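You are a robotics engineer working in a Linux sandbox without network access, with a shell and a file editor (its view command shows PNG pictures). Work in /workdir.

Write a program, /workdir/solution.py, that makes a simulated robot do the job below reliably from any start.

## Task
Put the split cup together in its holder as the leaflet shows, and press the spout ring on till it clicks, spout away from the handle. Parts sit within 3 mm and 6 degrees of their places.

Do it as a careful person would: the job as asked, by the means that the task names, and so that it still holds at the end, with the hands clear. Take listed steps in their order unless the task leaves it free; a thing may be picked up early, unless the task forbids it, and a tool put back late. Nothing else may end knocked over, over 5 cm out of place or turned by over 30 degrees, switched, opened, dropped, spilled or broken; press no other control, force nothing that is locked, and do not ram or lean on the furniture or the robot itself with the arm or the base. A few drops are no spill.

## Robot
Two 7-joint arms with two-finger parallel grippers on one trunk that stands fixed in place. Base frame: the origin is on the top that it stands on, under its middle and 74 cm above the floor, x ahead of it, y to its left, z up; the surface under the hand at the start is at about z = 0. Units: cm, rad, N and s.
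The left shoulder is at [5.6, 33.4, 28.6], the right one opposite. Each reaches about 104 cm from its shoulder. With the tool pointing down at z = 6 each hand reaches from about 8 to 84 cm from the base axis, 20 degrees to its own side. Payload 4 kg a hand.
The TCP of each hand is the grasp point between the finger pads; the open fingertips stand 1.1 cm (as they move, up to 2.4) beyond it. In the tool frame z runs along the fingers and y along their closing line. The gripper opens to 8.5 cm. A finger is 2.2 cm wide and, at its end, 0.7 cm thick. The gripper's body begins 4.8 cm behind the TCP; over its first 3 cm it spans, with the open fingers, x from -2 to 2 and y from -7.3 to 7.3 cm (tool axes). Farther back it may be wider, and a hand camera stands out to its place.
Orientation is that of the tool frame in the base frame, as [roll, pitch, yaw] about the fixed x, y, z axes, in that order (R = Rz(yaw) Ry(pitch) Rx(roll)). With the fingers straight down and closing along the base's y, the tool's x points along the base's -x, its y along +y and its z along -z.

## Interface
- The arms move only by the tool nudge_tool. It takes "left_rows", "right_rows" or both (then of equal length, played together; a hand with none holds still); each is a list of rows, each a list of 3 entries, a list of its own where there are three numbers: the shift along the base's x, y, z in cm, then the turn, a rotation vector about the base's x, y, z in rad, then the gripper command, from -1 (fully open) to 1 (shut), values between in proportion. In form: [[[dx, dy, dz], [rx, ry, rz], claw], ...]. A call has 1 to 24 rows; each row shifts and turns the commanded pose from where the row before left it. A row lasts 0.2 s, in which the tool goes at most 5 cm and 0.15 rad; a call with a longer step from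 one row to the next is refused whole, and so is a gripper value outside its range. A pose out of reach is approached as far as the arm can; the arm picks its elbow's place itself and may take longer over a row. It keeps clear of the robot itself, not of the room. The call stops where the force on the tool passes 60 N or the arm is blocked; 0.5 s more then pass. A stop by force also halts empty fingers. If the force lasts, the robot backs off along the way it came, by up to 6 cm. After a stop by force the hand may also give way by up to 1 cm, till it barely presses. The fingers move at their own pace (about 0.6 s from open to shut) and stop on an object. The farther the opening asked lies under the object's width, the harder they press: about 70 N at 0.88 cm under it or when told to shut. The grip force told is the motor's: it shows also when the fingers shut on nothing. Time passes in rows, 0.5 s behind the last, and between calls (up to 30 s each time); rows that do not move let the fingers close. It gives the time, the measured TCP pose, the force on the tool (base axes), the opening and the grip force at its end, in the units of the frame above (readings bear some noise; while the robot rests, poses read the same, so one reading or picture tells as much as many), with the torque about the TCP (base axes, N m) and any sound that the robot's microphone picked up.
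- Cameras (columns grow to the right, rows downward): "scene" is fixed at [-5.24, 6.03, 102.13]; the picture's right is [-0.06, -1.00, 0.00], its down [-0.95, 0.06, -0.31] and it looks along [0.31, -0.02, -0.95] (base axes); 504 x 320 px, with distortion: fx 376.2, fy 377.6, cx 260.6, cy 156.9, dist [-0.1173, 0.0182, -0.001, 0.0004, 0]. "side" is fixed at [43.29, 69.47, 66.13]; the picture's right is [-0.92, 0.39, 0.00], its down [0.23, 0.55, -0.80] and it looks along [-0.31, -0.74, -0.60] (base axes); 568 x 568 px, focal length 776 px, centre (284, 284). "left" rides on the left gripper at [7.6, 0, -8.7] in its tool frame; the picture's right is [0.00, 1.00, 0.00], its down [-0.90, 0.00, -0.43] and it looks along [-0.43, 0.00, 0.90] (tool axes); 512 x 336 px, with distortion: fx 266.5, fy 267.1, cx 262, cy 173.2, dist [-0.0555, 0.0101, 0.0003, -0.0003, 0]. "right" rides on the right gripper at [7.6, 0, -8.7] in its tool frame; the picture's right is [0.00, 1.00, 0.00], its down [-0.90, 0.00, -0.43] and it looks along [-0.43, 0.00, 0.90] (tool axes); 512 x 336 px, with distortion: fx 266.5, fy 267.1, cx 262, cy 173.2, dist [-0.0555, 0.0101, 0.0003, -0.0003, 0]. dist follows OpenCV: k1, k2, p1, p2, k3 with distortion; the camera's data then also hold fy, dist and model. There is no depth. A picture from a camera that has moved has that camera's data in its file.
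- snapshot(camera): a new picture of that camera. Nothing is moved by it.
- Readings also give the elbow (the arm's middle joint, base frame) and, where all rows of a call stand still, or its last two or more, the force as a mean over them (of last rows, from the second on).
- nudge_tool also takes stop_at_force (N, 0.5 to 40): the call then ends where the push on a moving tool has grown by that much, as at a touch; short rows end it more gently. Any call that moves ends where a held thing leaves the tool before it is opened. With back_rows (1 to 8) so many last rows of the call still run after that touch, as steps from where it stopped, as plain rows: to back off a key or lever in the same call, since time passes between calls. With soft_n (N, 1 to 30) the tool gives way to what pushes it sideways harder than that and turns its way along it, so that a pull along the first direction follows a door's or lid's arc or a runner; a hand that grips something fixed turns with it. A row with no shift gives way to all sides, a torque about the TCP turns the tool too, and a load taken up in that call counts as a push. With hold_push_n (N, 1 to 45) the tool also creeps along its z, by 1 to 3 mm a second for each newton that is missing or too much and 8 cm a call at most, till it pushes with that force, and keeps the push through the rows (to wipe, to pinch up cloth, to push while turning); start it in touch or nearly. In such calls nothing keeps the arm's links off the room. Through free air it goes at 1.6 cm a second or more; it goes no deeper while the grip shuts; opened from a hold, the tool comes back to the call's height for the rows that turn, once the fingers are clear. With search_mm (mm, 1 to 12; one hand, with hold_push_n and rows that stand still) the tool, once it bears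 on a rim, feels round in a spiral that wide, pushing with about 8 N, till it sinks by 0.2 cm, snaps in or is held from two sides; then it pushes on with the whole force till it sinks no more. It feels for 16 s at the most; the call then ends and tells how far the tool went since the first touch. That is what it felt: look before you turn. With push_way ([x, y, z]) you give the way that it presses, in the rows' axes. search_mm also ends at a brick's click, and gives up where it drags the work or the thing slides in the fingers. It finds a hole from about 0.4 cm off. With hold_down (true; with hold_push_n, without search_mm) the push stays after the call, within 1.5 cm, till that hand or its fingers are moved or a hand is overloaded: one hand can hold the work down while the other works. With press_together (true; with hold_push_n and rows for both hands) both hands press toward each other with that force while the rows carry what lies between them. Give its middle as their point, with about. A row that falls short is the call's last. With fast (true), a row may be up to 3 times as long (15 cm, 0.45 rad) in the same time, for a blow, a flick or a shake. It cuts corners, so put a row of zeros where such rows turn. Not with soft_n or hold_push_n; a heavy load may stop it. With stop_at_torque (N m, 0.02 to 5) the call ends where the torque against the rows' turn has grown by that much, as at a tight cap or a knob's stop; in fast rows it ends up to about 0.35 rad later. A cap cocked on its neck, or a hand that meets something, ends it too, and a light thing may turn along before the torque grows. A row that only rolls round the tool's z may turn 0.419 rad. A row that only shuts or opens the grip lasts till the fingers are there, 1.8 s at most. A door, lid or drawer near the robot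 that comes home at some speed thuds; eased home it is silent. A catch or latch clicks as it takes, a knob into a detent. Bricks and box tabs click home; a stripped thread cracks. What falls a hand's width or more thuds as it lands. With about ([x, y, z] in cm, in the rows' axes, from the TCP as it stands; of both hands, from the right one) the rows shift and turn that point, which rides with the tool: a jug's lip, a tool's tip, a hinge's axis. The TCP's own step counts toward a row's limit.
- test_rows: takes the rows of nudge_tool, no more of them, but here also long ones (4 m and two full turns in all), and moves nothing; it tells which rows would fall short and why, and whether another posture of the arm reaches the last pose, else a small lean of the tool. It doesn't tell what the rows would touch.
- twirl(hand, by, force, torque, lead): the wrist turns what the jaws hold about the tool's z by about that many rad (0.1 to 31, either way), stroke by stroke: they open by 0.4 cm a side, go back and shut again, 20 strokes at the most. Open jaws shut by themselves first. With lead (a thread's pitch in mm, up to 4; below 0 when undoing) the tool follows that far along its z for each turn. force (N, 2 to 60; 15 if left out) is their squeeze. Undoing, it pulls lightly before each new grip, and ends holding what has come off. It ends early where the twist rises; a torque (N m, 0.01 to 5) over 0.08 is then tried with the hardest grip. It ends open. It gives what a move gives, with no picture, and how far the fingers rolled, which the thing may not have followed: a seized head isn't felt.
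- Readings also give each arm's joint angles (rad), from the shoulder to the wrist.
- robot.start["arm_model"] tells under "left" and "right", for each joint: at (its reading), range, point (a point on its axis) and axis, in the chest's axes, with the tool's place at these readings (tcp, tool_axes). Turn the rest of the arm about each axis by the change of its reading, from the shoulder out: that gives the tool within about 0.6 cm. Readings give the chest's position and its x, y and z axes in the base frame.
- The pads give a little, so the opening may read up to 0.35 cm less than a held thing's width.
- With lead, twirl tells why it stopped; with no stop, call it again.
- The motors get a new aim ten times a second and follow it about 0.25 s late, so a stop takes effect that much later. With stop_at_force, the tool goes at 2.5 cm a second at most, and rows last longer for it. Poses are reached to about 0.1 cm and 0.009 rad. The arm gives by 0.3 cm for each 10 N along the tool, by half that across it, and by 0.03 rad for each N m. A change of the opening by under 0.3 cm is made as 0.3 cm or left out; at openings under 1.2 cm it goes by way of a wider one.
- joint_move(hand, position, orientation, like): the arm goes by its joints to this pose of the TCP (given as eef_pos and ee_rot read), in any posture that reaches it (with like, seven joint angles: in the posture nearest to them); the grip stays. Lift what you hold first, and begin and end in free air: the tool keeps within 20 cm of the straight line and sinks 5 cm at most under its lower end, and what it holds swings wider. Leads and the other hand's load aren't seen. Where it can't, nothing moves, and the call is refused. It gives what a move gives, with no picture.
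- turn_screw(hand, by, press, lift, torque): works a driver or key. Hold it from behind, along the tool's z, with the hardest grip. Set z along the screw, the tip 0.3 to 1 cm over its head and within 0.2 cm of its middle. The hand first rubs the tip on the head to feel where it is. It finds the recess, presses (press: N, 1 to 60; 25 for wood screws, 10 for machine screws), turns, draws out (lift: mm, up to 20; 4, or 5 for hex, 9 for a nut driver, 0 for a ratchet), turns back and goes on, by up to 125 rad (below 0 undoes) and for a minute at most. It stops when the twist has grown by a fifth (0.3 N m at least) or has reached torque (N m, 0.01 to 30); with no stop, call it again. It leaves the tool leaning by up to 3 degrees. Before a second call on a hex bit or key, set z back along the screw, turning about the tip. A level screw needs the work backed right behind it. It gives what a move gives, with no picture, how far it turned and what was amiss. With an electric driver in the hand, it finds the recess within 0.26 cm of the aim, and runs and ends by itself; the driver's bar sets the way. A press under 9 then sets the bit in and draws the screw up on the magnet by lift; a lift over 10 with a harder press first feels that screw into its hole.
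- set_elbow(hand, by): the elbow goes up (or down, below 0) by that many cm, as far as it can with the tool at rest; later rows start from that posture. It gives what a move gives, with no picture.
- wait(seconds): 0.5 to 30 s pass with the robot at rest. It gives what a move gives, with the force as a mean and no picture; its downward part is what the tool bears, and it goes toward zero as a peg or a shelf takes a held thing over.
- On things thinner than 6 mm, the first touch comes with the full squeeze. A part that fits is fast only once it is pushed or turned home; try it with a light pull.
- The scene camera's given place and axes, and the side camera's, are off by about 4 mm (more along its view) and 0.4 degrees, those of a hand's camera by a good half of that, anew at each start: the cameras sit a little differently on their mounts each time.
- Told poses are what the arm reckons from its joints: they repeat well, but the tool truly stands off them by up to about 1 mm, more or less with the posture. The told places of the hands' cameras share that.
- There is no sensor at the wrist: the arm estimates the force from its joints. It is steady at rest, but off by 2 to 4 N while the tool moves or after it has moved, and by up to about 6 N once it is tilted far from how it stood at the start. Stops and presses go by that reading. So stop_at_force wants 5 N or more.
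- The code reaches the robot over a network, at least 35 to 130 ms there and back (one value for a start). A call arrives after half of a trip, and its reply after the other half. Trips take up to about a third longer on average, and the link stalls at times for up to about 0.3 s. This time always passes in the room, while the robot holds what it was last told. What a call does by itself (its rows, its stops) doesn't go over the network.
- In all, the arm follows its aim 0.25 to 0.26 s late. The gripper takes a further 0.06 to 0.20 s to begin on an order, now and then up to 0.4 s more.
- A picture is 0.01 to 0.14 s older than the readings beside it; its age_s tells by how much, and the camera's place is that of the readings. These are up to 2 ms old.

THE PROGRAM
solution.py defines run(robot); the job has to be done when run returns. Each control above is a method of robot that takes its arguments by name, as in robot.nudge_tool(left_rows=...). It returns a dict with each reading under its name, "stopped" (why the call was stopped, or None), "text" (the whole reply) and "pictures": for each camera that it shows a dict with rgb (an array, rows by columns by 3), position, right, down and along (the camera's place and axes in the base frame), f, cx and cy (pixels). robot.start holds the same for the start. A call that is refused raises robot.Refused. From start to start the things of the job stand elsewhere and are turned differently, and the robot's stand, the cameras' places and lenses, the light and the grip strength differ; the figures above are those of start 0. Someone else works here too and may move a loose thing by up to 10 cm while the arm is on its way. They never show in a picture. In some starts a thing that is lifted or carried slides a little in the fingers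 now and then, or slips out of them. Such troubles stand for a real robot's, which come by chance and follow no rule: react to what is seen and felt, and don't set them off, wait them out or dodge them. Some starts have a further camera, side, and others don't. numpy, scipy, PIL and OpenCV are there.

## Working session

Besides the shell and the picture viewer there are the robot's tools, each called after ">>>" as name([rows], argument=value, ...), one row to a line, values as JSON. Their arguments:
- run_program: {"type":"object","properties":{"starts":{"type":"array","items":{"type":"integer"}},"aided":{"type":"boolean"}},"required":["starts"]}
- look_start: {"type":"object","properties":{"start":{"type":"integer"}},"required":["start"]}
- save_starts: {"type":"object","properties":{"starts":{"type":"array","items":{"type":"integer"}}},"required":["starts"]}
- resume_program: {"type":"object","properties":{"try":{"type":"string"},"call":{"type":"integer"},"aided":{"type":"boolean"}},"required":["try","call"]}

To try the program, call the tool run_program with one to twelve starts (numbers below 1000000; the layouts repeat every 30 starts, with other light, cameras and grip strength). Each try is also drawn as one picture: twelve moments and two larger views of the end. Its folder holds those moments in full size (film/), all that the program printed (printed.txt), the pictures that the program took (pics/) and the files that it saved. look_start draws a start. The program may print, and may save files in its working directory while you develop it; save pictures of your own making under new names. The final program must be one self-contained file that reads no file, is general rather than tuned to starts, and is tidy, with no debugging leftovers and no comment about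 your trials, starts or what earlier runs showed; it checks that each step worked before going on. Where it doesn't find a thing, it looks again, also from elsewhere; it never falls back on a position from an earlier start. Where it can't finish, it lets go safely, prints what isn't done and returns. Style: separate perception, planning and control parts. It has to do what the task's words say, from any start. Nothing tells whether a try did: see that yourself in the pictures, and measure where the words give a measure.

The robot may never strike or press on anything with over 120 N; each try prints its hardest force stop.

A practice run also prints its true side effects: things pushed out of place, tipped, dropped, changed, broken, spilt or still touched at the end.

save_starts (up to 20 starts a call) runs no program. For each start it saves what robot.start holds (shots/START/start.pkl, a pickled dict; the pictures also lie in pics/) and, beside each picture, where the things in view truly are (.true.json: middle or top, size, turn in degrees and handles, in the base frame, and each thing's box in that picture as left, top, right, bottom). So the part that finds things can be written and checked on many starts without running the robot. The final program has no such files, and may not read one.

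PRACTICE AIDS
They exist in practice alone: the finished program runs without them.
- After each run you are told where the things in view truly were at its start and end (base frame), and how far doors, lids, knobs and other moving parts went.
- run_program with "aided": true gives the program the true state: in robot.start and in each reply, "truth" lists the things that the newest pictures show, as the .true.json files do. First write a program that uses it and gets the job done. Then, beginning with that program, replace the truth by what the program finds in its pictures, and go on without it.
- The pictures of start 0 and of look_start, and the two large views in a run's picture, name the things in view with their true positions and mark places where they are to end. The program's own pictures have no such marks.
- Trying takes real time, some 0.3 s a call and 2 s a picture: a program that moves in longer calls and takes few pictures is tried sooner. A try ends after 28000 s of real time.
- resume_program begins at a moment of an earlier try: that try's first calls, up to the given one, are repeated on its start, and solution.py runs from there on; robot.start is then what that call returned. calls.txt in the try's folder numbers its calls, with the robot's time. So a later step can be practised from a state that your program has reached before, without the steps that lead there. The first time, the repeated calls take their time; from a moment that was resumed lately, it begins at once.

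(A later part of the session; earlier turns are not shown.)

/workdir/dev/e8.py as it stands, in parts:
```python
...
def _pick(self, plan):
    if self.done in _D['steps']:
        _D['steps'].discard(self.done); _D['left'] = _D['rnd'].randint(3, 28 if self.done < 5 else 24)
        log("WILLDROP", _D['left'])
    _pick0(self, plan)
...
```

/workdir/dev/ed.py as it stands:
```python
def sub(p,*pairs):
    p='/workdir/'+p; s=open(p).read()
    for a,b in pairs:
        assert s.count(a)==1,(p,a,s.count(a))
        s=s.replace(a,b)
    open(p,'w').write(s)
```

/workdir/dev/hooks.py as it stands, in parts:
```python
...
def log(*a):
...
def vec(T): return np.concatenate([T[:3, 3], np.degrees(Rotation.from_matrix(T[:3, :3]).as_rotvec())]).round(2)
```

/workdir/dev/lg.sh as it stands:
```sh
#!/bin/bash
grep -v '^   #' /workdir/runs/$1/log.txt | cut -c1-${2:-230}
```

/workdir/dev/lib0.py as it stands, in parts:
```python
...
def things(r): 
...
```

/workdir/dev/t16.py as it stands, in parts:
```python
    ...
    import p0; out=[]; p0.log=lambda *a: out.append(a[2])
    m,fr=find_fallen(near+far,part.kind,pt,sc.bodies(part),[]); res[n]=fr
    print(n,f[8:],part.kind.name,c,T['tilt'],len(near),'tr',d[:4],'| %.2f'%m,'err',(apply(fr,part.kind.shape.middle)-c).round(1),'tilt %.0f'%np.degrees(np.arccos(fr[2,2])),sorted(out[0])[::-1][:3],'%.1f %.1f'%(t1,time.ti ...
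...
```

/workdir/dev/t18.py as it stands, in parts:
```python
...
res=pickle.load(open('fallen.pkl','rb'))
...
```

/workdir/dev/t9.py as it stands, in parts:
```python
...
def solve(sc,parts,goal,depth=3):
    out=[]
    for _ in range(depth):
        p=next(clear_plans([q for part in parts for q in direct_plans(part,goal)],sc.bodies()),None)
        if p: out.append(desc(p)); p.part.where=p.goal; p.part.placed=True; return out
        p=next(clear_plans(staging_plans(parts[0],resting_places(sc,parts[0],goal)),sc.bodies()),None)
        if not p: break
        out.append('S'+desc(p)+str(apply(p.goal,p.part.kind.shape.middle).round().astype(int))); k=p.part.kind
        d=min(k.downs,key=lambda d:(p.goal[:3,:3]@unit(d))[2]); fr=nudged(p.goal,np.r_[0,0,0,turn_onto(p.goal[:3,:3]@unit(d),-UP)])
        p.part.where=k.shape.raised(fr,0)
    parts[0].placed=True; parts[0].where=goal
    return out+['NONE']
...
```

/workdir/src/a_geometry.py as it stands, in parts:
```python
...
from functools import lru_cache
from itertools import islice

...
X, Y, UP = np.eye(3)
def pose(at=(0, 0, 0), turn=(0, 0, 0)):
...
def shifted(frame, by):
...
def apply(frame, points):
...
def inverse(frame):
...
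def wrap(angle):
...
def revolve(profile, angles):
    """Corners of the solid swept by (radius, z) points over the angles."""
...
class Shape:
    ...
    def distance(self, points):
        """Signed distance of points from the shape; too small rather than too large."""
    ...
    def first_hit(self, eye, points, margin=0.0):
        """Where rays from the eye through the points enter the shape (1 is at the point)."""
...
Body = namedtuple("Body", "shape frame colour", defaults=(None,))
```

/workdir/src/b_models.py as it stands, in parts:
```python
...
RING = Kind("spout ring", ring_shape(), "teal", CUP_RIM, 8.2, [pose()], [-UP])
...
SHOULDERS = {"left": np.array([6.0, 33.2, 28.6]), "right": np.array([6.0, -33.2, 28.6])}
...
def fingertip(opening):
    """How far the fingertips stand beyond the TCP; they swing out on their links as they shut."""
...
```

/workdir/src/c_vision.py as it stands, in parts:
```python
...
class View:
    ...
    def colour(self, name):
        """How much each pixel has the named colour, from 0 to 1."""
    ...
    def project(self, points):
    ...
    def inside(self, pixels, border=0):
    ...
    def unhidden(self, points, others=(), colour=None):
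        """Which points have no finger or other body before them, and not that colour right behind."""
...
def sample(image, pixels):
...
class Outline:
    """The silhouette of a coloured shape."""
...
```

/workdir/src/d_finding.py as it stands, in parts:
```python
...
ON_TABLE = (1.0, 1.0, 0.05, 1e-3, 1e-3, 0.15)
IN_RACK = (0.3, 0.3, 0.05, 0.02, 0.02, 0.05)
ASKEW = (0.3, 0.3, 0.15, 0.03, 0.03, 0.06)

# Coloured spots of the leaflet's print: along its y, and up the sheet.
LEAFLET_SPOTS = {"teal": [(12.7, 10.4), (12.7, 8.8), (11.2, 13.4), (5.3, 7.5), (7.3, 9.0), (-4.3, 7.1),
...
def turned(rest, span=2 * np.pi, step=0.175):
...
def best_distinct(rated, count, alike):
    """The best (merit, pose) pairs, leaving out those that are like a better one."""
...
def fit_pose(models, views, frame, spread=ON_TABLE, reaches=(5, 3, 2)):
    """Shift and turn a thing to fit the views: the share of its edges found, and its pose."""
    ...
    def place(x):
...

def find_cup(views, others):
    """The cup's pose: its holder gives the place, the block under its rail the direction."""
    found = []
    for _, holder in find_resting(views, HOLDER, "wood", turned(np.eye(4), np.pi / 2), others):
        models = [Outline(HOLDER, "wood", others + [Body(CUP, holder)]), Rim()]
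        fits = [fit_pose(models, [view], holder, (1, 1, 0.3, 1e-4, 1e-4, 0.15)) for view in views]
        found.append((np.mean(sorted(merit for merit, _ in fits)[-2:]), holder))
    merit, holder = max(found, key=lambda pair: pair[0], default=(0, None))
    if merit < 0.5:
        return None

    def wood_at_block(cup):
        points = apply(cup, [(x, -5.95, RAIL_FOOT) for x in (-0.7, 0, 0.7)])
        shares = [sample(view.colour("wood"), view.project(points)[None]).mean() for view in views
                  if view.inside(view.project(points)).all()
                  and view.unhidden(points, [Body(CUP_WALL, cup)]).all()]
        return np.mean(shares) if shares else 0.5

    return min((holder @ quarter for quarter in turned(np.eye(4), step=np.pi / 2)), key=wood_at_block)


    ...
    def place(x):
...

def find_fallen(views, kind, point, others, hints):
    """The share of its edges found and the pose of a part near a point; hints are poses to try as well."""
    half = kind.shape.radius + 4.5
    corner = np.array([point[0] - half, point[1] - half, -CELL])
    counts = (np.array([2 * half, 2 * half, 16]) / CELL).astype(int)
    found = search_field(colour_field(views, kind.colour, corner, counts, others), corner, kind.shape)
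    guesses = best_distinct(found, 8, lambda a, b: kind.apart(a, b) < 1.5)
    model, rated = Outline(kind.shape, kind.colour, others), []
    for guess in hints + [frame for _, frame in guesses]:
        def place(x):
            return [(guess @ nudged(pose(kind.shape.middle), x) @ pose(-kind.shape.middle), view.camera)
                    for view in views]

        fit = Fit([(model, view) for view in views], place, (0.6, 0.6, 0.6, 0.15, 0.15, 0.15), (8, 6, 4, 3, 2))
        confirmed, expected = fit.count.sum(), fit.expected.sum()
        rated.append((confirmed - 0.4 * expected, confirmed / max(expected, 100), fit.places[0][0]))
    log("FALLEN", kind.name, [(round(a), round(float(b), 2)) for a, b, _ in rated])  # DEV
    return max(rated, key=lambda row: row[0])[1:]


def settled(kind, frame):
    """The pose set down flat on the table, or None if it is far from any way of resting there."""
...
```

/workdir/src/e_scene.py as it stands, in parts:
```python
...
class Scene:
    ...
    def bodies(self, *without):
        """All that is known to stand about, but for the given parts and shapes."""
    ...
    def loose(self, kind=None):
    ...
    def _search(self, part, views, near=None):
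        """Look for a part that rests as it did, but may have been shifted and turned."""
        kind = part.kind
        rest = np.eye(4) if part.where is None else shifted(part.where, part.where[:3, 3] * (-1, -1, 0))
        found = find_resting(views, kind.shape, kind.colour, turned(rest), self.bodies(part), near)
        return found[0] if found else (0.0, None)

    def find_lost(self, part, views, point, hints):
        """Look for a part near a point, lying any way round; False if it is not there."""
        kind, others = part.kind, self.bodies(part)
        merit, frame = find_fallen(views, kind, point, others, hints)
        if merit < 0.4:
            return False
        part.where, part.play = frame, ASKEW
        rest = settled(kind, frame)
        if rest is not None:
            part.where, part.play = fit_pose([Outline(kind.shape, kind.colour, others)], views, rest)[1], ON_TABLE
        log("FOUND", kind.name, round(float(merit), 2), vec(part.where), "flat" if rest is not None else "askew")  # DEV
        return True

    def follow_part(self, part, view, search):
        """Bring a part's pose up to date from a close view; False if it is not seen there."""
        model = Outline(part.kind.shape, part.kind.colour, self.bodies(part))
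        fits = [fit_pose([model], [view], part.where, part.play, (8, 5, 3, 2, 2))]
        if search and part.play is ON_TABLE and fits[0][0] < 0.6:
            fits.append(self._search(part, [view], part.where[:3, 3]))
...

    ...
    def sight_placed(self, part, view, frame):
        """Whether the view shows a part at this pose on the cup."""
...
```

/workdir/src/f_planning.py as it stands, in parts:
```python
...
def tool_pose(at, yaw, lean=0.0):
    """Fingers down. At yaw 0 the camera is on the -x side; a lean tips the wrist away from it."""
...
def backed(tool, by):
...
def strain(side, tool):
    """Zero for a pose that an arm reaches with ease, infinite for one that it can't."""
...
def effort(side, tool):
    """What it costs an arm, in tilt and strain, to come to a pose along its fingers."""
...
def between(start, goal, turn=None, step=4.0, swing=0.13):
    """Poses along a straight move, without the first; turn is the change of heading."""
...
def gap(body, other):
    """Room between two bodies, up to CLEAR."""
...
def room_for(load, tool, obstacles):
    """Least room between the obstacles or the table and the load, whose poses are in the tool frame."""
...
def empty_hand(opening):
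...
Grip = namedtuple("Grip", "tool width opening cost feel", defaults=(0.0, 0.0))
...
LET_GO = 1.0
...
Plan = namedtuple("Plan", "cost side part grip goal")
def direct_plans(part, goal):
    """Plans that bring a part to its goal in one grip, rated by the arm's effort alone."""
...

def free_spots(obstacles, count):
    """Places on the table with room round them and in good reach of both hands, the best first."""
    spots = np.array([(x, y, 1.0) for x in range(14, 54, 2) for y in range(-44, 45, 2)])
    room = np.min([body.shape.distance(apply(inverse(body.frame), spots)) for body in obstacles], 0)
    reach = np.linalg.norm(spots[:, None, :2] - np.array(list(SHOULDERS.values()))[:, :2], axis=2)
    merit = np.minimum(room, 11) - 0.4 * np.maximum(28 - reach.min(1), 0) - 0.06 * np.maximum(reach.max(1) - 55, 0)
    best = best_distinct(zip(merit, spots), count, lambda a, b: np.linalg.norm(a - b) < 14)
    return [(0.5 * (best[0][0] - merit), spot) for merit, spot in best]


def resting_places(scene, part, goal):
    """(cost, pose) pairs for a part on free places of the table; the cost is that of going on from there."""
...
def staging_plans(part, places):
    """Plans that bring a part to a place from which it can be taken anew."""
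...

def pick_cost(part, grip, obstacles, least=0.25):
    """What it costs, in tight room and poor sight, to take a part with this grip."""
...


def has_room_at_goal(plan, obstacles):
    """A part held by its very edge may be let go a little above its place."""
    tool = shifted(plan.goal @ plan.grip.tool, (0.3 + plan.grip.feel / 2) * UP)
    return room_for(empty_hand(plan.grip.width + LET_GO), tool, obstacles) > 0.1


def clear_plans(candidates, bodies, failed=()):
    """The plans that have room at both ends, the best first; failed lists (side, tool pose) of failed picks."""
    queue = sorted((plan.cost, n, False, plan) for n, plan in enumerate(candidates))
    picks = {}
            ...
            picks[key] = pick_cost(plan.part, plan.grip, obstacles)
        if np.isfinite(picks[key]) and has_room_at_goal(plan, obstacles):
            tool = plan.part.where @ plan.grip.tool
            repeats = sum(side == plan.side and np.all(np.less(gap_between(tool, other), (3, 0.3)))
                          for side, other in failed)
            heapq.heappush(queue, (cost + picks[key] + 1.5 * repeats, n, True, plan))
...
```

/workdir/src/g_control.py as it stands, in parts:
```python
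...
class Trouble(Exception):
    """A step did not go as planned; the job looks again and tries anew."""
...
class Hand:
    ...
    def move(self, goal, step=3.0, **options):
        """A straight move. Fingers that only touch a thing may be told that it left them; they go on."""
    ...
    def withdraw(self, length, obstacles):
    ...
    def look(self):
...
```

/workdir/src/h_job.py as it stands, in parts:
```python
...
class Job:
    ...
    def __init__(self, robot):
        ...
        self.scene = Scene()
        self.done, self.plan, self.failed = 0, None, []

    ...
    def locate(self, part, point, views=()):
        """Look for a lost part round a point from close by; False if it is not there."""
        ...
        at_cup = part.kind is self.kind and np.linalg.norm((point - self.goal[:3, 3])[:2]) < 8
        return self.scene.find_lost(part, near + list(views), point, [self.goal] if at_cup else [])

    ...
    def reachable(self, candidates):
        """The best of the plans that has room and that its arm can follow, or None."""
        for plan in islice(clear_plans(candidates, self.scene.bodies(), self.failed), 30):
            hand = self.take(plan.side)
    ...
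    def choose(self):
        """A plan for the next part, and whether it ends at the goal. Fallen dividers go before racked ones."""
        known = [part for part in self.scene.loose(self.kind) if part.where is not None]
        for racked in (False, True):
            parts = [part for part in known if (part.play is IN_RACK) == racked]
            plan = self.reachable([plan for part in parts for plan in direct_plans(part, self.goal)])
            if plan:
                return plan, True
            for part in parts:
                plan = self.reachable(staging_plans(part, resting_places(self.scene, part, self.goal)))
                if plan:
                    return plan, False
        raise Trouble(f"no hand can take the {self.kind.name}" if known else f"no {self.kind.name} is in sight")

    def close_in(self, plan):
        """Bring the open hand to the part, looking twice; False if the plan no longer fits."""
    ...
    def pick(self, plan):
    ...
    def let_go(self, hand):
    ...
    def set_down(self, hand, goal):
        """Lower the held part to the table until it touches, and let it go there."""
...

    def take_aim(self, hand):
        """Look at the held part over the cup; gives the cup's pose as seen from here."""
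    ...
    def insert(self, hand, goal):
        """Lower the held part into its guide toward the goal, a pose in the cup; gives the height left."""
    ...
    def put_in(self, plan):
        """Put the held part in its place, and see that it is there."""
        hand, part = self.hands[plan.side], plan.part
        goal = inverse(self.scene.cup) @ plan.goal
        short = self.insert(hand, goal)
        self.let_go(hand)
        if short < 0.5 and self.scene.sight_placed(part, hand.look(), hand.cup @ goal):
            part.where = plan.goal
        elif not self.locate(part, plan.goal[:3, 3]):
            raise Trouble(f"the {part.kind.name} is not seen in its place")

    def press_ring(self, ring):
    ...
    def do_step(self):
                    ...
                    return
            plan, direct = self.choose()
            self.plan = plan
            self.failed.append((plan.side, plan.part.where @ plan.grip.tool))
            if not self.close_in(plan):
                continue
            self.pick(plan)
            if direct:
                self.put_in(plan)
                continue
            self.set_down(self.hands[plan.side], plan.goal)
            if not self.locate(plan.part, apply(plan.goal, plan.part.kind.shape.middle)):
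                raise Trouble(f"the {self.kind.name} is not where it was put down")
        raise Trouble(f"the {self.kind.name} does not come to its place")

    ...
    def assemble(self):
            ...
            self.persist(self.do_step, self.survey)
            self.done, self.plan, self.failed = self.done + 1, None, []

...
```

```bash
cd /workdir && dev/lg.sh 015_start54 210 | grep -v "^OFF\|^LOOKS\|^SCENE\|^CAL" | cut -c1-190; python3 dev/sum.py 015
```

```text
PLAN left 0.0 yellow divider [ 26.78  12.08   0.58  -0.3   -0.57 151.06] grip 2.4 4.2 0.0 tilt 0.01 0.0 to [30.  -4.9  5.8]
FOLLOW yellow divider [0.87] [ 26.83  12.04   0.57  -0.77  -0.38 151.16] was [ 26.78  12.08   0.58  -0.3   -0.57 151.06]
FOLLOW yellow divider [0.74] [ 26.8   12.1    0.57  -1.29  -0.64 152.14] was [ 26.83  12.04   0.57  -0.77  -0.38 151.16]
GRIP [ 0.03 -0.03 -0.    0.04 -0.12 -0.07] 2.4 [-0.3 -0.4  1.1]
AIM [ -0.14  -0.29  12.56   1.22   1.1  178.85] x [-0.002 -0.031  0.025  0.    -0.    -0.     0.014  0.053 -0.113 -0.014 -0.013  0.016] [1.   0.93 0.91] [123  96 129] 0 0
AIM [  -0.04   -0.2     9.62   -0.41   -0.23 -179.83] x [-0.03  -0.03   0.    -0.    -0.    -0.    -0.009 -0.035  0.058 -0.002 -0.001  0.   ] [1.   0.9  0.88] [110  82 127] 0 0
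AIM [  -0.05   -0.21    8.9    -0.39   -0.13 -179.95] x [-0.02   0.002  0.01   0.    -0.     0.    -0.01  -0.025 -0.007  0.003  0.     0.002] [1.   0.87 0.89] [110  77 126] 0 0
ENTRY yellow divider (0, 0) 7.15 in
DOWN [  -0.01   -0.17    0.94   -0.04   -0.12 -179.95]
PLACED yellow divider 0.89
PLAN left 0.0 pink divider [ 29.55  10.54   0.58   0.09  -0.28 151.22] grip 2.4 4.2 0.0 tilt 0.0 0.0 to [31.5 -4.9  5.8]
FOLLOW pink divider [0.86] [ 29.42  10.54   0.56   1.17  -0.55 151.27] was [ 29.55  10.54   0.58   0.09  -0.28 151.22]
FOLLOW pink divider [0.81] [ 29.41  10.43   0.58  -0.02   0.54 150.06] was [ 29.42  10.54   0.56   1.17  -0.55 151.27]
WILLDROP 24
GRIP [ 0.07  0.03 -0.   -0.23  0.   -0.26] 2.4 [ 0.1 -0.5  0.7]
AIM [   1.56    0.13   12.64    0.25    1.63 -179.05] x [-0.014 -0.038 -0.005  0.001  0.001  0.002  0.054 -0.008 -0.139  0.025  0.    -0.021] [0.96 0.85 0.92] [110  72 123] 0 0
AIM [   1.46   -0.05    9.61   -0.57    0.25 -179.89] x [-0.05  -0.027  0.004  0.001  0.     0.001 -0.019  0.033  0.009  0.001 -0.002 -0.001] [1.   0.45 0.95] [119  33 126] 0 0
TROUBLE DROPPED
TRACES pink divider [[30.0, -5.2, 2.0], [32.4, 1.3, 2.0]]
FALLEN pink divider [(204, 0.85), (-61, 0.29), (-53, 0.3), (62, 0.53), (-15, 0.0), (-34, 0.0), (-25, 0.0), (-21, 0.0), (-18, 0.0)]
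FOUND pink divider 0.85 [31.61 -5.43  1.12 -2.6  -0.13  0.68] askew
PLAN right 0.0 pink divider [ 23.94  13.6    0.59   0.08  -0.09 151.29] grip 2.4 4.2 0.0 tilt 0.0 0.0 to [28.5 -4.9  5.8]
FOLLOW pink divider [0.81] [ 23.91  13.65   0.57   1.09  -0.47 151.28] was [ 23.94  13.6    0.59   0.08  -0.09 151.29]
FOLLOW pink divider [0.86] [ 23.89  13.69   0.55   1.31  -0.63 151.2 ] was [ 23.91  13.65   0.57   1.09  -0.47 151.28]
GRIP [-0.04  0.07 -0.04 -0.11  0.07  0.49] 2.4 [ 1.1  1.  -0.6]
AIM [  -1.61   -0.19   12.61    1.98   -0.21 -179.32] x [ 0.045 -0.039  0.013  0.002  0.     0.001 -0.038  0.018 -0.084  0.002  0.021 -0.006] [1.   0.91 0.91] [128 111 126] 0 0
AIM [ -1.66  -0.22   9.57   0.04   0.27 179.8 ] x [ 0.003 -0.046  0.031  0.002  0.     0.001 -0.061 -0.011 -0.023  0.002 -0.001 -0.001] [1.   0.81 0.91] [125  86 126] 0 0
AIM [ -1.66  -0.22   8.9   -0.     0.18 179.78] x [ 0.022 -0.042  0.02   0.002 -0.     0.001  0.049  0.001  0.005  0.001 -0.001  0.001] [1.   0.7  0.88] [126  74 123] 0 0
ENTRY pink divider (0, 0) 7.19 in
DOWN [ -1.64  -0.09   0.95   0.09  -0.09 179.9 ]
PLACED pink divider 1.0
PLAN right 0.0 blue divider [ 18.3   16.61   0.6    0.03   0.08 150.32] grip 2.4 4.2 0.0 tilt 0.0 0.0 to [33.  -4.9  5.8]
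FOLLOW blue divider [0.91] [ 18.54  16.62   0.61  -1.4    0.34 151.15] was [ 18.3   16.61   0.6    0.03   0.08 150.32]
FOLLOW blue divider [0.73] [ 18.53  16.62   0.61  -1.29   0.33 150.94] was [ 18.54  16.62   0.61  -1.4    0.34 151.15]
WILLDROP 28
GRIP [ 0.03  0.    0.01 -0.1   0.22 -0.06] 2.4 [0.  1.2 1.9]
AIM [   2.85   -0.06   12.51   -0.65   -0.17 -179.7 ] x [ 0.005 -0.027  0.009  0.001 -0.     0.002 -0.084 -0.03  -0.047  0.003 -0.012 -0.011] [0.98 0.85 0.92] [124  62 111] 0 0
AIM [  3.16  -0.12   9.55  -0.79   0.33 179.38] x [-0.014 -0.04   0.002  0.     0.     0.001 -0.044  0.012 -0.005 -0.     0.004  0.008] [0.91 0.34 0.88] [115  21 105] 0 0
AIM [   3.16   -0.09    8.83    0.74   -0.62 -179.9 ] x [-0.016 -0.049 -0.014  0.     0.     0.001  0.023 -0.002  0.055 -0.003 -0.001 -0.001] [0.9  0.27 0.92] [113  15 111] 0 0
TROUBLE DROPPED
TRACES blue divider [[32.2, -6.8, 2.0], [34.1, 1.2, 2.0]]
FALLEN blue divider [(134, 0.73), (-47, 0.31), (-50, 0.31), (12, 0.43), (-32, 0.35), (-73, 0.28), (-60, 0.3), (-61, 0.27), (-50, 0.29)]
FOUND blue divider 0.73 [33.29 -4.68  1.26  1.38 -1.8   0.68] askew
PLAN right 0.0 blue divider [ 21.2   15.1    0.61  -0.26  -0.04 150.59] grip 2.4 4.2 0.0 tilt 0.0 0.0 to [27.  -4.9  5.8]
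FOLLOW blue divider [0.86] [ 21.26  15.1    0.62  -1.04   0.49 151.33] was [ 21.2   15.1    0.61  -0.26  -0.04 150.59]
FOLLOW blue divider [0.85] [ 21.3   15.07   0.62  -1.48   0.44 151.36] was [ 21.26  15.1    0.62  -1.04   0.49 151.33]
GRIP [ 0.02 -0.02 -0.05  0.07  0.01  0.07] 2.4 [ 0.9  2.1 -0.5]
AIM [ -3.17   0.16  12.53   1.31  -0.03 179.42] x [-0.022  0.003  0.013  0.002 -0.002  0.    -0.066 -0.044 -0.075  0.001 -0.011  0.007] [1.   0.99 0.96] [146 140 115] 0 0
AIM [  -3.04    0.07    9.59   -0.63   -0.49 -179.73] x [-0.014 -0.063  0.028  0.003 -0.002  0.001  0.029  0.068 -0.029 -0.005 -0.004 -0.005] [0.99 0.99 0.96] [144 120 115] 0 0
AIM [ -3.08   0.11   8.9    0.12  -0.38 179.86] x [-0.007 -0.03   0.048  0.003 -0.002  0.     0.011 -0.037 -0.028  0.007 -0.002 -0.002] [1.   1.   0.93] [145 129 112] 0 0
ENTRY blue divider (0, 0) 7.22 in
DOWN [ -3.01   0.12   1.02   0.12  -0.29 179.97]
PLACED blue divider 0.69
PLAN left 0.0 handle [  42.52    0.22    0.03   -0.      0.02 -120.19] grip 1.45 4.0 0.0 tilt 0.0 0.0 to [ 30.  -12.2   5.3]
FOLLOW handle [0.79] [  42.46    0.12    0.06   -0.      0.01 -120.37] was [  42.52    0.22    0.03   -0.      0.02 -120.19]
FOLLOW handle [0.76] [  42.44    0.09    0.11   -0.      0.01 -120.94] was [  42.46    0.12    0.06   -0.      0.01 -120.37]
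GRIP [0.01 0.04 0.03 0.03 0.01 0.17] 1.52 [-1.1  0.8 -1.3]
AIM [  0.    -7.43  12.53   0.37  -4.25 179.22] x [-0.042 -0.017  0.025 -0.    -0.     0.     0.15   0.083 -0.048 -0.002 -0.043  0.014] [0.99 0.   0.86] [111   0  85] 0 0
AIM [   0.12   -7.4     9.67    0.96    1.64 -179.94] x [-0.063 -0.009  0.017 -0.     0.    -0.001  0.039 -0.04  -0.068  0.005 -0.015 -0.002] [1.   0.   0.79] [98  0 78] 0 -0.25
AIM [  -0.05   -7.37    7.85   -0.79    0.82 -179.82] x [-0.049  0.02   0.016 -0.    -0.    -0.001  0.01   0.014 -0.027 -0.008 -0.005 -0.003] [1.   0.   0.84] [90  0 83] 0 0
ENTRY handle (0, 0) 6.6 in
DOWN [  0.07  -7.42   3.02  -0.03  -0.83 179.8 ]
PLACED handle 0.92
PLAN left 0.0 spout ring [ 38.02 -25.28   0.09   0.05  -0.02  85.69] grip 0.4 2.2 0.0 tilt 0.0 0.0 to [30.  -4.1  9.3]
FOLLOW spout ring [0.83] [ 37.85 -25.33   0.07   0.05  -0.02  85.73] was [ 38.02 -25.28   0.09   0.05  -0.02  85.69]
FOLLOW spout ring [0.78] [ 37.85 -25.28   0.08   0.04  -0.01  85.54] was [ 37.85 -25.33   0.07   0.05  -0.02  85.73]
WILLDROP 4
GRIP [-0.04 -0.04 -0.02 -0.07  0.43 -0.04] 0.44 [-1.4  2.2  0.7]
TROUBLE DROPPED
TRACES spout ring [[37.2, -24.4, 2.0], [42.2, -25.4, 2.0]]
FALLEN spout ring [(339, 0.67), (334, 0.67), (374, 0.7), (357, 0.69), (351, 0.68), (370, 0.7), (340, 0.68), (365, 0.69)]
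FOUND spout ring 0.7 [ 37.34 -25.32   0.02   0.    -0.   112.22] flat
PLAN left 0.19 spout ring [ 37.34 -25.32   0.02   0.    -0.   112.22] grip 0.4 2.2 0.0 tilt 0.0 0.0 to [30.  -4.1  9.3]
FOLLOW spout ring [0.7] [ 37.2  -25.25   0.03   0.     0.   110.64] was [ 37.34 -25.32   0.02   0.    -0.   112.22]
FOLLOW spout ring [0.6] [ 37.19 -25.24   0.06  -0.     0.01 107.55] was [ 37.2  -25.25   0.03   0.     0.   110.64]
GRIP [-0.06  0.07  0.05  0.09 -0.24 -0.25] 0.44 [ 0.4 -0.1 -0.2]
AIM [ -0.43   0.06  12.67  -0.39   0.18 179.84] x [-0.048 -0.025 -0.021  0.     0.     0.    -0.377  0.056 -0.043 -0.     0.005  0.003] [1.   0.55 0.61] [91 39 79] 0 -0.25
AIM [  -0.03    0.01    9.62    0.63   -0.22 -179.65] x [-0.084 -0.036  0.021 -0.     0.     0.     0.026  0.007 -0.025 -0.004  0.005 -0.002] [1.   0.2  0.61] [90  5 78] 0 -0.25
AIM [  -0.09    0.08    8.94    0.24    0.4  -179.51] x [-0.063 -0.028  0.046  0.    -0.    -0.     0.017  0.035  0.013  0.     0.001 -0.003] [1.   0.1  0.59] [90  2 76] 0 -0.25
ENTRY spout ring (0, 0) 7.86 in
DOWN [  -0.     -0.04    7.9     0.51    0.4  -179.51]
PLACED spout ring 0.91
PLACED spout ring 0.75
54: |yellL |pinkL T! |pinkR |blueR T! |blueR p0.69 |handL |spouL T! |spouL SL1[-0.38, 0.06, -0.04, -0.0, 0.01, 0.0] sup1[1.0, 0.55, 0.61] sup2[1.0, 0.2, 0.61] sup3[1.0, 0.1, 0.59] p0.75
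55: |yellL T! |yellR |pinkL SL2[-0.13, 0.01, 0.5, -0.01, 0.01, -0.01] |pinkL |blueR SL2[-0.03, -0.0, 0.36, 0.01, 0.01, 0.01] |blueR T! |blueR p0.71 |handL |spouL T! |spouL sup1[0.99, 0.51, 0.66] sup2[1.0, 0.0, 0.67] sup3[1.0, 0.0, 0.67]
56: |yellR |pinkR |pinkR |blueR T! |blueR |blueR T! T! T! T! T! T! T! T!
57: |yellR T! T! T! T! T! T! T! T!
```

```bash
cd /workdir && dev/lg.sh 015_start55 210 | grep -v "^OFF\|^LOOKS\|^SCENE\|^CAL" | cut -c1-190 | grep -A12 "^TROUBLE" | grep -v FALLEN; for s in 56 57; do dev/lg.sh 015_start$s 200 | grep "FOUND\|PLAN\|TRACES" | head -14 | tail -7; done; python3 dev/pics.py 3 0.9 '015_start57:-3,-2,-1' '015_start56:-3,-2,-1'
```

```text
TROUBLE DROPPED
PLAN right 0.0 yellow divider [34.74 22.23  0.71  0.15 -0.87 10.18] grip 2.4 4.2 0.0 tilt 0.02 0.0 to [29.9  0.2  5.8]
FOLLOW yellow divider [0.8] [34.86 22.21  0.71 -0.18 -1.41 10.66] was [34.74 22.23  0.71  0.15 -0.87 10.18]
FOLLOW yellow divider [0.76] [34.9  22.17  0.69  0.11 -1.3  10.43] was [34.86 22.21  0.71 -0.18 -1.41 10.66]
GRIP [-0.02 -0.02 -0.04  0.04  0.19 -0.05] 2.4 [-0.3 -0.3  1.3]
AIM [-0.11  0.04 12.24 -0.29 -1.43  0.42] x [-0.002 -0.031  0.004  0.001  0.001 -0.    -0.143  0.06   0.197 -0.004  0.023  0.001] [1.   0.88 0.96] [114  92 138] 0 0
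AIM [-0.13 -0.03  9.49 -0.21 -0.12 -0.08] x [-0.007 -0.05   0.001  0.001  0.    -0.     0.018  0.008  0.026 -0.001 -0.001 -0.   ] [1.   0.87 0.93] [124  79 134] 0 0
AIM [-0.22  0.04  8.9   0.06 -0.08 -0.23] x [-0.012 -0.013  0.038  0.001  0.001 -0.001 -0.006 -0.036 -0.06   0.005  0.001  0.002] [1.   0.86 0.94] [125  77 136] 0 0
ENTRY yellow divider (0, 0) 7.21 in
DOWN [-0.09  0.01  0.78  0.23 -0.19 -0.17]
PLACED yellow divider 0.91
PLAN left 0.0 pink divider [38.23 22.91  0.71  0.12  0.26 11.44] grip 2.4 4.2 0.0 tilt 0.01 0.0 to [31.4  0.2  5.8]
FOLLOW pink divider [0.87] [38.14 22.82  0.68 -0.19  1.27 10.59] was [38.23 22.91  0.71  0.12  0.26 11.44]
--
TROUBLE DROPPED
PLAN right 0.06 blue divider [28.92 21.15  0.72  0.08 -0.32  9.2 ] grip 2.4 4.2 0.0 tilt 0.01 0.0 to [26.9  0.1  5.8]
FOLLOW blue divider [0.84] [28.79 21.24  0.73  0.07  0.22 10.44] was [28.92 21.15  0.72  0.08 -0.32  9.2 ]
FOLLOW blue divider [0.81] [28.76 21.2   0.71 -0.04 -0.12 10.56] was [28.79 21.24  0.73  0.07  0.22 10.44]
GRIP [ 0.   -0.01 -0.08  0.21 -0.06  0.27] 2.4 [-0.1  0.7  0.1]
AIM [  -2.93    0.3    12.48    2.32    0.64 -179.46] x [-0.07  -0.038  0.     0.002 -0.002 -0.002 -0.214  0.052  0.13   0.002  0.031  0.   ] [1.   0.98 0.95] [147 137 113] 0 0
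AIM [ -3.02   0.27   9.66   0.54  -0.54 179.87] x [-0.048 -0.042  0.022  0.003 -0.001 -0.     0.01  -0.017 -0.113  0.003 -0.002 -0.003] [1.   0.87 0.94] [147 104 112] 0 0
AIM [  -3.03    0.27    8.89   -0.44    0.47 -179.97] x [-0.051 -0.043  0.008  0.003 -0.001 -0.001 -0.007  0.013  0.048 -0.001 -0.001 -0.   ] [1.   0.83 0.94] [146  99 112] 0 0
ENTRY blue divider (0, 0) 7.12 in
DOWN [ -3.02   0.16   0.94   0.44  -0.29 179.92]
PLACED blue divider 0.71
PLAN left 0.0 handle [ 36.26 -19.06   0.21   0.     0.01 -63.11] grip 1.45 4.0 0.0 tilt 0.0 0.0 to [30.  -7.1  5.3]
FOLLOW handle [0.76] [ 36.17 -19.2    0.2    0.     0.01 -61.15] was [ 36.26 -19.06   0.21   0.     0.01 -63.11]
--
TROUBLE the spout ring slipped out of the fingers
TRACES spout ring [[20.9, -19.1, 2.0], [22.0, -24.6, 2.0]]
FOUND spout ring 0.72 [ 20.07 -19.19   0.08   0.    -0.01  20.95] flat
PLAN left 0.0 spout ring [ 20.07 -19.19   0.08   0.    -0.01  20.95] grip 0.4 2.2 0.0 tilt 0.0 0.0 to [29.9  1.   9.3]
FOLLOW spout ring [0.89] [ 20.08 -19.33   0.04   0.    -0.    21.58] was [ 20.07 -19.19   0.08   0.    -0.01  20.95]
FOLLOW spout ring [0.86] [ 20.13 -19.31   0.04   0.     0.    21.49] was [ 20.08 -19.33   0.04   0.    -0.    21.58]
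GRIP [-0.01  0.04  0.01 -0.15  0.11 -0.03] 0.45 [ 2.5 -1.3 -0.2]
AIM [  -0.21   -0.09   12.47    0.14    0.62 -179.66] x [-0.043 -0.017  0.001 -0.001 -0.    -0.001 -0.158  0.074  0.021  0.005  0.005 -0.004] [0.99 0.51 0.66] [96 32 87] 0 -0.25
AIM [ -0.    -0.02   9.56   0.31   0.62 179.76] x [-0.104  0.004  0.011  0.    -0.     0.001 -0.012 -0.011 -0.061 -0.003  0.001 -0.001] [1.   0.   0.67] [90  0 86] 0 -0.25
AIM [ -0.08  -0.03   8.88   0.45   0.18 179.6 ] x [-0.062  0.008  0.004  0.    -0.     0.001  0.045  0.033 -0.061 -0.002  0.     0.004] [1.   0.   0.67] [90  0 87] 0 -0.25
ENTRY spout ring (0, 0) 7.94 in
DOWN [ -0.04  -0.04   7.94   0.09   0.08 179.6 ]
FOUND blue divider 0.64 [  6.26   8.75   1.6   71.46  52.87 -41.76] askew
TRACES blue divider [[6.5, 4.8, 2.0]]
FOUND blue divider 0.86 [  6.07   8.63   1.49  69.03  53.33 -41.24] askew
TRACES blue divider [[6.5, 4.8, 2.0]]
FOUND blue divider 0.87 [  6.03   8.59   1.48  62.58 -79.96 100.55] askew
TRACES blue divider [[6.5, 4.8, 2.0]]
FOUND blue divider 0.84 [  6.04   8.6    1.48  68.08  53.09 -41.53] askew
PLAN right 0.0 yellow divider [ 26.91  24.01   0.55   0.21  -0.51 154.35] grip 2.4 4.2 0.0 tilt 0.01 0.0 to [25.   0.   5.7]
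TRACES yellow divider [[25.1, 13.1, 2.0]]
FOUND yellow divider 0.82 [ 21.54  11.02   0.03 -25.74  87.31  25.73] flat
```

View /workdir/v/m.png

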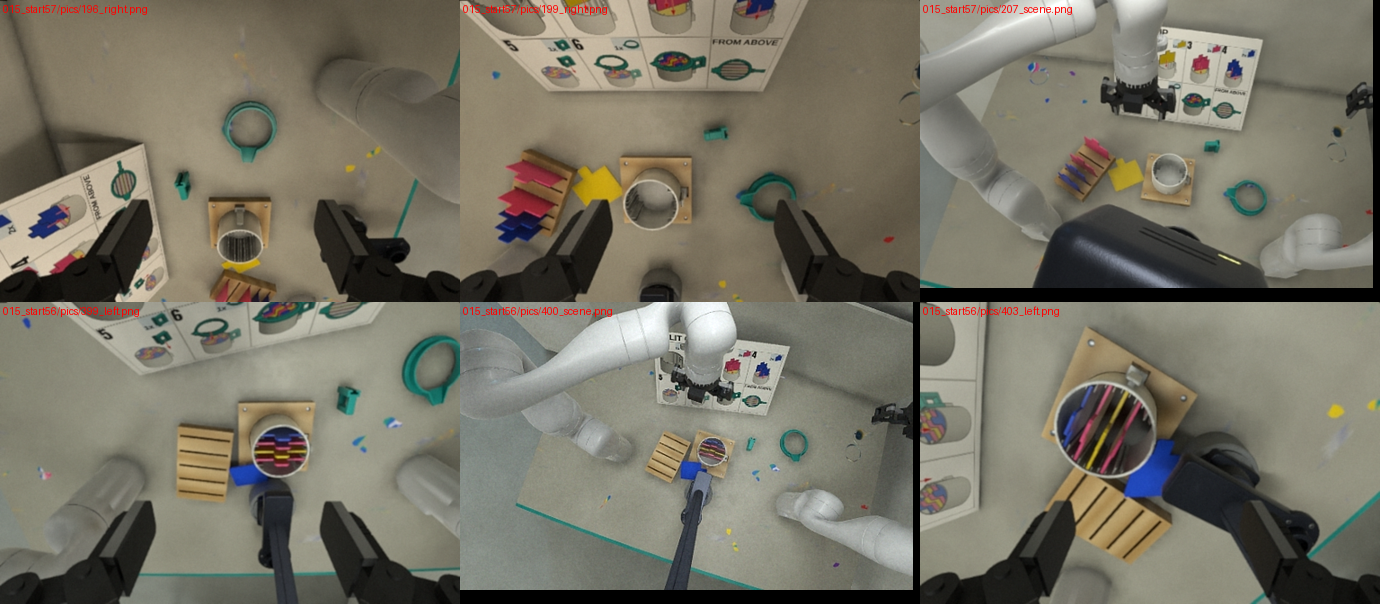

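```bash
cd /workdir/dev && python3 - <<'E'
from ed import sub
sub('src/d_finding.py',
("ASKEW = (0.3, 0.3, 0.15, 0.03, 0.03, 0.06)\n","ASKEW = (0.3, 0.3, 0.15, 0.03, 0.03, 0.06)\nIN_CUP = (0.1, 0.1, 0.1, 0.004, 0.004, 0.03)\n"),
('''def find_cup(''','''def spout_aligned(views, ring, others):
    """The ring's pose turned about its axis to where the views show the spout, if they do."""
    probes = [(x, y, 2.0) for x, y in ((-0.7, -6.1), (0.7, -6.1), (-0.6, -6.7), (0.6, -6.7),
                                       (-1.8, -6.2), (1.8, -6.2), (-1.45, -6.9), (1.45, -6.9))]
    frames = [ring @ turn for turn in turned(np.eye(4), step=0.035)]
    points = np.vstack([apply(frame, probes) for frame in frames])
    contrast = np.zeros(len(frames))
    for view in views:
        pixels = view.project(points)
        seen = view.inside(pixels) & view.unhidden(points, others, RING.colour)
        tints = (sample(view.colour(RING.colour), pixels[None])[0] - 0.5) * seen
        contrast += tints.reshape(-1, 8) @ np.repeat([0.25, -0.25], 4)
    contrast = gaussian_filter(contrast, 1.0, mode="wrap")
    log("SPOUT", round(contrast.max(), 2), "at", np.degrees(wrap(0.035 * contrast.argmax())).round(), "here", round(contrast[0], 2))  # DEV
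    return frames[contrast.argmax()] if contrast.max() > 0.55 else ring


def fit_part(kind, views, frame, spread, others):
    """The share of a part's edges that the views show near this pose, and its exact pose."""
    model = Outline(kind.shape, kind.colour, others)
    merit, frame = fit_pose([model], views, frame, spread, (8, 5, 3, 2, 2))
    if kind is RING:
        merit, frame = fit_pose([model], views, spout_aligned(views, frame, others), spread, (4, 3, 2))
    return merit, frame


def find_cup('''),
('''def find_fallen(views, kind, point, others, hints):
    """The share of its edges found and the pose of a part near a point; hints are poses to try as well."""''','''def find_fallen(views, kind, point, others):
    """The pose that best fits the views for a part near a point."""'''),
("    for guess in hints + [frame for _, frame in guesses]:\n","    for _, guess in guesses:\n"),
('''        confirmed, expected = fit.count.sum(), fit.expected.sum()
        rated.append((confirmed - 0.4 * expected, confirmed / max(expected, 100), fit.places[0][0]))
    log("FALLEN", kind.name, [(round(a), round(float(b), 2)) for a, b, _ in rated])  # DEV
    return max(rated, key=lambda row: row[0])[1:]
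''','''        rated.append((fit.count.sum() - 0.4 * fit.expected.sum(), fit.places[0][0]))
    log("FALLEN", kind.name, [round(a) for a, _ in rated])  # DEV
    return max(rated, key=lambda pair: pair[0])[1]
'''))
sub('src/e_scene.py',
('''        return found[0] if found else (0.0, None)
''','''        return fit_part(kind, views, found[0][1], ON_TABLE, self.bodies(part)) if found else (0.0, None)
'''),
('''    def find_lost(self, part, views, point, hints):
        """Look for a part near a point, lying any way round; False if it is not there."""
        kind, others = part.kind, self.bodies(part)
        merit, frame = find_fallen(views, kind, point, others, hints)
        if merit < 0.4:
            return False
        part.where, part.play = frame, ASKEW
        rest = settled(kind, frame)
        if rest is not None:
            part.where, part.play = fit_pose([Outline(kind.shape, kind.colour, others)], views, rest)[1], ON_TABLE
        log("FOUND", kind.name, round(float(merit), 2), vec(part.where), "flat" if rest is not None else "askew")  # DEV
        return True
''','''    def find_lost(self, part, views, point, goal=None):
        """Look for a part at its goal, then near a point, lying any way round; False if it is not there."""
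        kind, others = part.kind, self.bodies(part)
        merit, play = 0.0, ASKEW
        if goal is not None:
            merit, frame = fit_part(kind, views, goal, IN_CUP, others)
            log("ATGOAL", round(float(merit), 2), vec(inverse(goal) @ frame))  # DEV
        if merit < 0.55:
            frame = find_fallen(views, kind, point, others)
            rest = settled(kind, frame)
            if rest is not None:
                frame, play = rest, ON_TABLE
            merit, frame = fit_part(kind, views, frame, play, others)
        log("FOUND", kind.name, round(float(merit), 2), vec(frame), "flat" if play is ON_TABLE else "askew")  # DEV
        if merit > 0.4:
            part.where, part.play = frame, play
        return merit > 0.4
'''),
('''        model = Outline(part.kind.shape, part.kind.colour, self.bodies(part))
        fits = [fit_pose([model], [view], part.where, part.play, (8, 5, 3, 2, 2))]
''','''        fits = [fit_part(part.kind, [view], part.where, part.play, self.bodies(part))]
'''))
sub('src/f_planning.py',
('''def free_spots(obstacles, count):
    """Places on the table with room round them and in good reach of both hands, the best first."""
    spots = np.array([(x, y, 1.0) for x in range(14, 54, 2) for y in range(-44, 45, 2)])
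    room = np.min([body.shape.distance(apply(inverse(body.frame), spots)) for body in obstacles], 0)
    reach = np.linalg.norm(spots[:, None, :2] - np.array(list(SHOULDERS.values()))[:, :2], axis=2)
    merit = np.minimum(room, 11) - 0.4 * np.maximum(28 - reach.min(1), 0) - 0.06 * np.maximum(reach.max(1) - 55, 0)
    best = best_distinct(zip(merit, spots), count, lambda a, b: np.linalg.norm(a - b) < 14)
''','''def openness(spots, obstacles):
    """How good spots on the table are: with room round them, and in easy reach of both hands."""
    spots = np.asarray(spots) * (1, 1, 0) + UP
    room = np.min([body.shape.distance(apply(inverse(body.frame), spots)) for body in obstacles], 0)
    reach = np.linalg.norm(spots[:, None, :2] - np.array(list(SHOULDERS.values()))[:, :2], axis=2)
    return np.minimum(room, 11) - 0.4 * np.maximum(28 - reach.min(1), 0) - 0.06 * np.maximum(reach.max(1) - 55, 0)


def free_spots(obstacles, count):
    """(cost, spot) pairs for the most open spots on the table."""
    spots = np.array([(x, y, 0.0) for x in range(14, 54, 2) for y in range(-44, 45, 2)])
    best = best_distinct(zip(openness(spots, obstacles), spots), count, lambda a, b: np.linalg.norm(a - b) < 14)
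'''),
('''def pick_cost(''','''def slides(part, obstacles):
    """(cost, shift) pairs that bring a part into the open without pressing it against other things."""
    shape, lengths, found = part.kind.shape, np.arange(1.5, 16, 1.5), []
    middle, lifted = apply(part.where, shape.middle), shifted(part.where, 0.6 * UP)
    for way in revolve([(1, 0)], np.arange(24) * np.pi / 12):
        shifts = lengths[:, None] * way
        gaps = [min(gap(Body(shape, shifted(lifted, shift)), other) for other in obstacles) for shift in shifts]
        squeeze = np.maximum.accumulate(np.maximum(np.negative(gaps), 0))
        gains = openness(middle + shifts, obstacles) - openness([middle], obstacles)
        costs = np.where((squeeze < 0.75) & (gains > 0.5), 5 * squeeze + 0.15 * lengths - gains, np.inf)
        found += [(costs[n], shifts[n]) for n in np.argsort(costs)[[0, 3]] if np.isfinite(costs[n])]
    return sorted(found, key=lambda pair: pair[0])[:8]


def drag_plans(part, obstacles):
    """Plans to pull a part that no grip reaches into the open, with shut fingertips pressed on its top."""
    shape, back, ways = part.kind.shape, inverse(part.where), slides(part, obstacles)
    middle, found = apply(part.where, shape.middle), []
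    for offset in np.array([(x, y, 0) for x in (-2, 0, 2) for y in (-2, 0, 2)]):
        above = middle + offset + 20 * UP
        depth = shape.first_hit(apply(back, above), apply(back, [above - UP]))[0]
        for yaw, lean in product(np.arange(12) * np.pi / 6, (0, -0.45, 0.45)) if np.isfinite(depth) else []:
            tool = backed(tool_pose(above - (depth - 0.7 - 1.1 * abs(lean)) * UP, yaw, lean), fingertip(0))
            grip = Grip(back @ tool, 0.0, 0.0, 0.3 * np.linalg.norm(offset))
            for side, (cost, shift) in product(SHOULDERS, ways):
                cost += grip.cost + effort(side, tool) + strain(side, shifted(tool, shift))
                found.append(Plan(cost, side, part, grip, shifted(part.where, shift)))
    return [plan for plan in found if np.isfinite(plan.cost)]


def pick_cost('''),
('''def has_room_at_goal(plan, obstacles):
    """A part held by its very edge may be let go a little above its place."""
    tool = shifted(plan.goal @ plan.grip.tool, (0.3 + plan.grip.feel / 2) * UP)
    return room_for(empty_hand(plan.grip.width + LET_GO), tool, obstacles) > 0.1
''','''def has_room_to_end(plan, obstacles):
    """A drag needs room all along its way; a part held by its very edge may be let go a little high."""
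    grip = plan.grip
    end = shifted(plan.goal @ grip.tool, (0.3 + grip.feel / 2) * UP)
    tools = [end] if grip.width else between(plan.part.where @ grip.tool, end, step=1.5)
    return all(room_for(empty_hand(grip.width + LET_GO), tool, obstacles) > 0.1 for tool in tools)
'''),
("and has_room_at_goal(plan, obstacles)","and has_room_to_end(plan, obstacles)"))
sub('src/a_geometry.py',("import islice","import islice, product"))
sub('src/h_job.py',
("[self.goal] if at_cup else [])","self.goal if at_cup else None)"),
('''        """A plan for the next part, and whether it ends at the goal. Fallen dividers go before racked ones."""
        known = [part for part in self.scene.loose(self.kind) if part.where is not None]
        for racked in (False, True):
            parts = [part for part in known if (part.play is IN_RACK) == racked]
            plan = self.reachable([plan for part in parts for plan in direct_plans(part, self.goal)])
            if plan:
                return plan, True
            for part in parts:
                plan = self.reachable(staging_plans(part, resting_places(self.scene, part, self.goal)))
                if plan:
                    return plan, False
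''','''        """A plan for the next part and the action that carries it out. Fallen dividers go before racked ones."""
        scene, goal = self.scene, self.goal
        known = [part for part in scene.loose(self.kind) if part.where is not None]
        ways = [(self.put_in, lambda part: direct_plans(part, goal)),
                (self.put_aside, lambda part: staging_plans(part, resting_places(scene, part, goal))),
                (self.drag, lambda part: drag_plans(part, scene.bodies(part)) if part.play is not IN_RACK else [])]
        for racked, (action, plans_for) in product((False, True), ways):
            plan = self.reachable([plan for part in known if (part.play is IN_RACK) == racked
                                   for plan in plans_for(part)])
            if plan:
                return plan, action
'''),
('''    def take_aim(self, hand):''','''    def find_again(self, plan):
        if not self.locate(plan.part, apply(plan.goal, plan.part.kind.shape.middle)):
            raise Trouble(f"the {plan.part.kind.name} is not seen where it was left")

    def put_aside(self, plan):
        """Lay the part on a free place, to take it anew from there."""
        self.pick(plan)
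        self.set_down(self.hands[plan.side], plan.goal)
        self.find_again(plan)

    def drag(self, plan):
        """Pull the part over the table with shut fingertips."""
        hand, part = self.hands[plan.side], plan.part
        shift = (plan.goal[:3, 3] - part.where[:3, 3]) * (1, 1, 0)
        if not hand.move(shifted(hand.aim, -2 * UP), 0.1, stop_at_force=6):
            raise Trouble(f"the fingertips did not meet the {part.kind.name}")
        hand.move(shifted(hand.aim, shift), 0.5, hold_push_n=7, push_way=[0, 0, -1])
        hand.aim, part.where = hand.tool, plan.goal
        hand.withdraw(8, self.scene.bodies(part))
        self.find_again(plan)

    def take_aim(self, hand):'''),
('''        """Put the held part in its place, and see that it is there."""
        hand, part = self.hands[plan.side], plan.part
        goal = inverse(self.scene.cup) @ plan.goal
        short = self.insert(hand, goal)
        self.let_go(hand)
        if short < 0.5 and self.scene.sight_placed(part, hand.look(), hand.cup @ goal):
            part.where = plan.goal
        elif not self.locate(part, plan.goal[:3, 3]):
            raise Trouble(f"the {part.kind.name} is not seen in its place")
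''','''        """Put the part in its place and see that it is there. No guide sets the ring's turn, so that is measured."""
        hand, part = self.hands[plan.side], plan.part
        goal = inverse(self.scene.cup) @ plan.goal
        self.pick(plan)
        short = self.insert(hand, goal)
        self.let_go(hand)
        if part.kind is not RING and short < 0.5 and self.scene.sight_placed(part, hand.look(), hand.cup @ goal):
            part.where = plan.goal
        else:
            self.find_again(plan)
'''),
('''            plan, direct = self.choose()
            self.plan = plan
            self.failed.append((plan.side, plan.part.where @ plan.grip.tool))
            if not self.close_in(plan):
                continue
            self.pick(plan)
            if direct:
                self.put_in(plan)
                continue
            self.set_down(self.hands[plan.side], plan.goal)
            if not self.locate(plan.part, apply(plan.goal, plan.part.kind.shape.middle)):
                raise Trouble(f"the {self.kind.name} is not where it was put down")
''','''            self.plan, action = self.choose()
            self.tried.append((self.plan.side, self.plan.part.where @ self.plan.grip.tool))
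            if self.close_in(self.plan):
                action(self.plan)
'''),
("self.done, self.plan, self.failed = 0","self.done, self.plan, self.tried = 0"),
("self.scene.bodies(), self.failed)","self.scene.bodies(), self.tried)"),
("self.done, self.plan, self.failed = self.done","self.done, self.plan, self.tried = self.done"))
sub('src/f_planning.py',("bodies, failed=()):","bodies, tried=()):"),("failed lists (side, tool pose) of failed picks.","tried lists the (side, tool pose) of earlier picks."),("in failed)","in tried)"))
sub('dev/t9.py',("        if not p: break\n","""        if not p:
            p=next(clear_plans(drag_plans(parts[0],sc.bodies(parts[0])),sc.bodies()),None)
            if not p: break
            out.append('DRAG')
"""))
sub('dev/t16.py',("m,fr=find_fallen(near+far,part.kind,pt,sc.bodies(part),[]); res[n]=fr","fr=find_fallen(near+far,part.kind,pt,sc.bodies(part)); m,fr=fit_part(part.kind,near+far,fr,ASKEW,sc.bodies(part)); res[n]=fr"))
s=open('e8.py').read().replace("randint(3, 28 if self.done < 5 else 24)","randint(10, 21)")
open('e8.py','w').write(s)
E
python3 t18.py 21; cd .. && dev/build.sh dev/e8.py
```

```text
21 pink divider [29.1, 12.0, 1.9] askew DRAG > Sl-1.4/t0.0,0.0/w0.0[41 15  2] > l4.4/t0.8,0.8/w2.4f 3.6
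2009 solution.py
```

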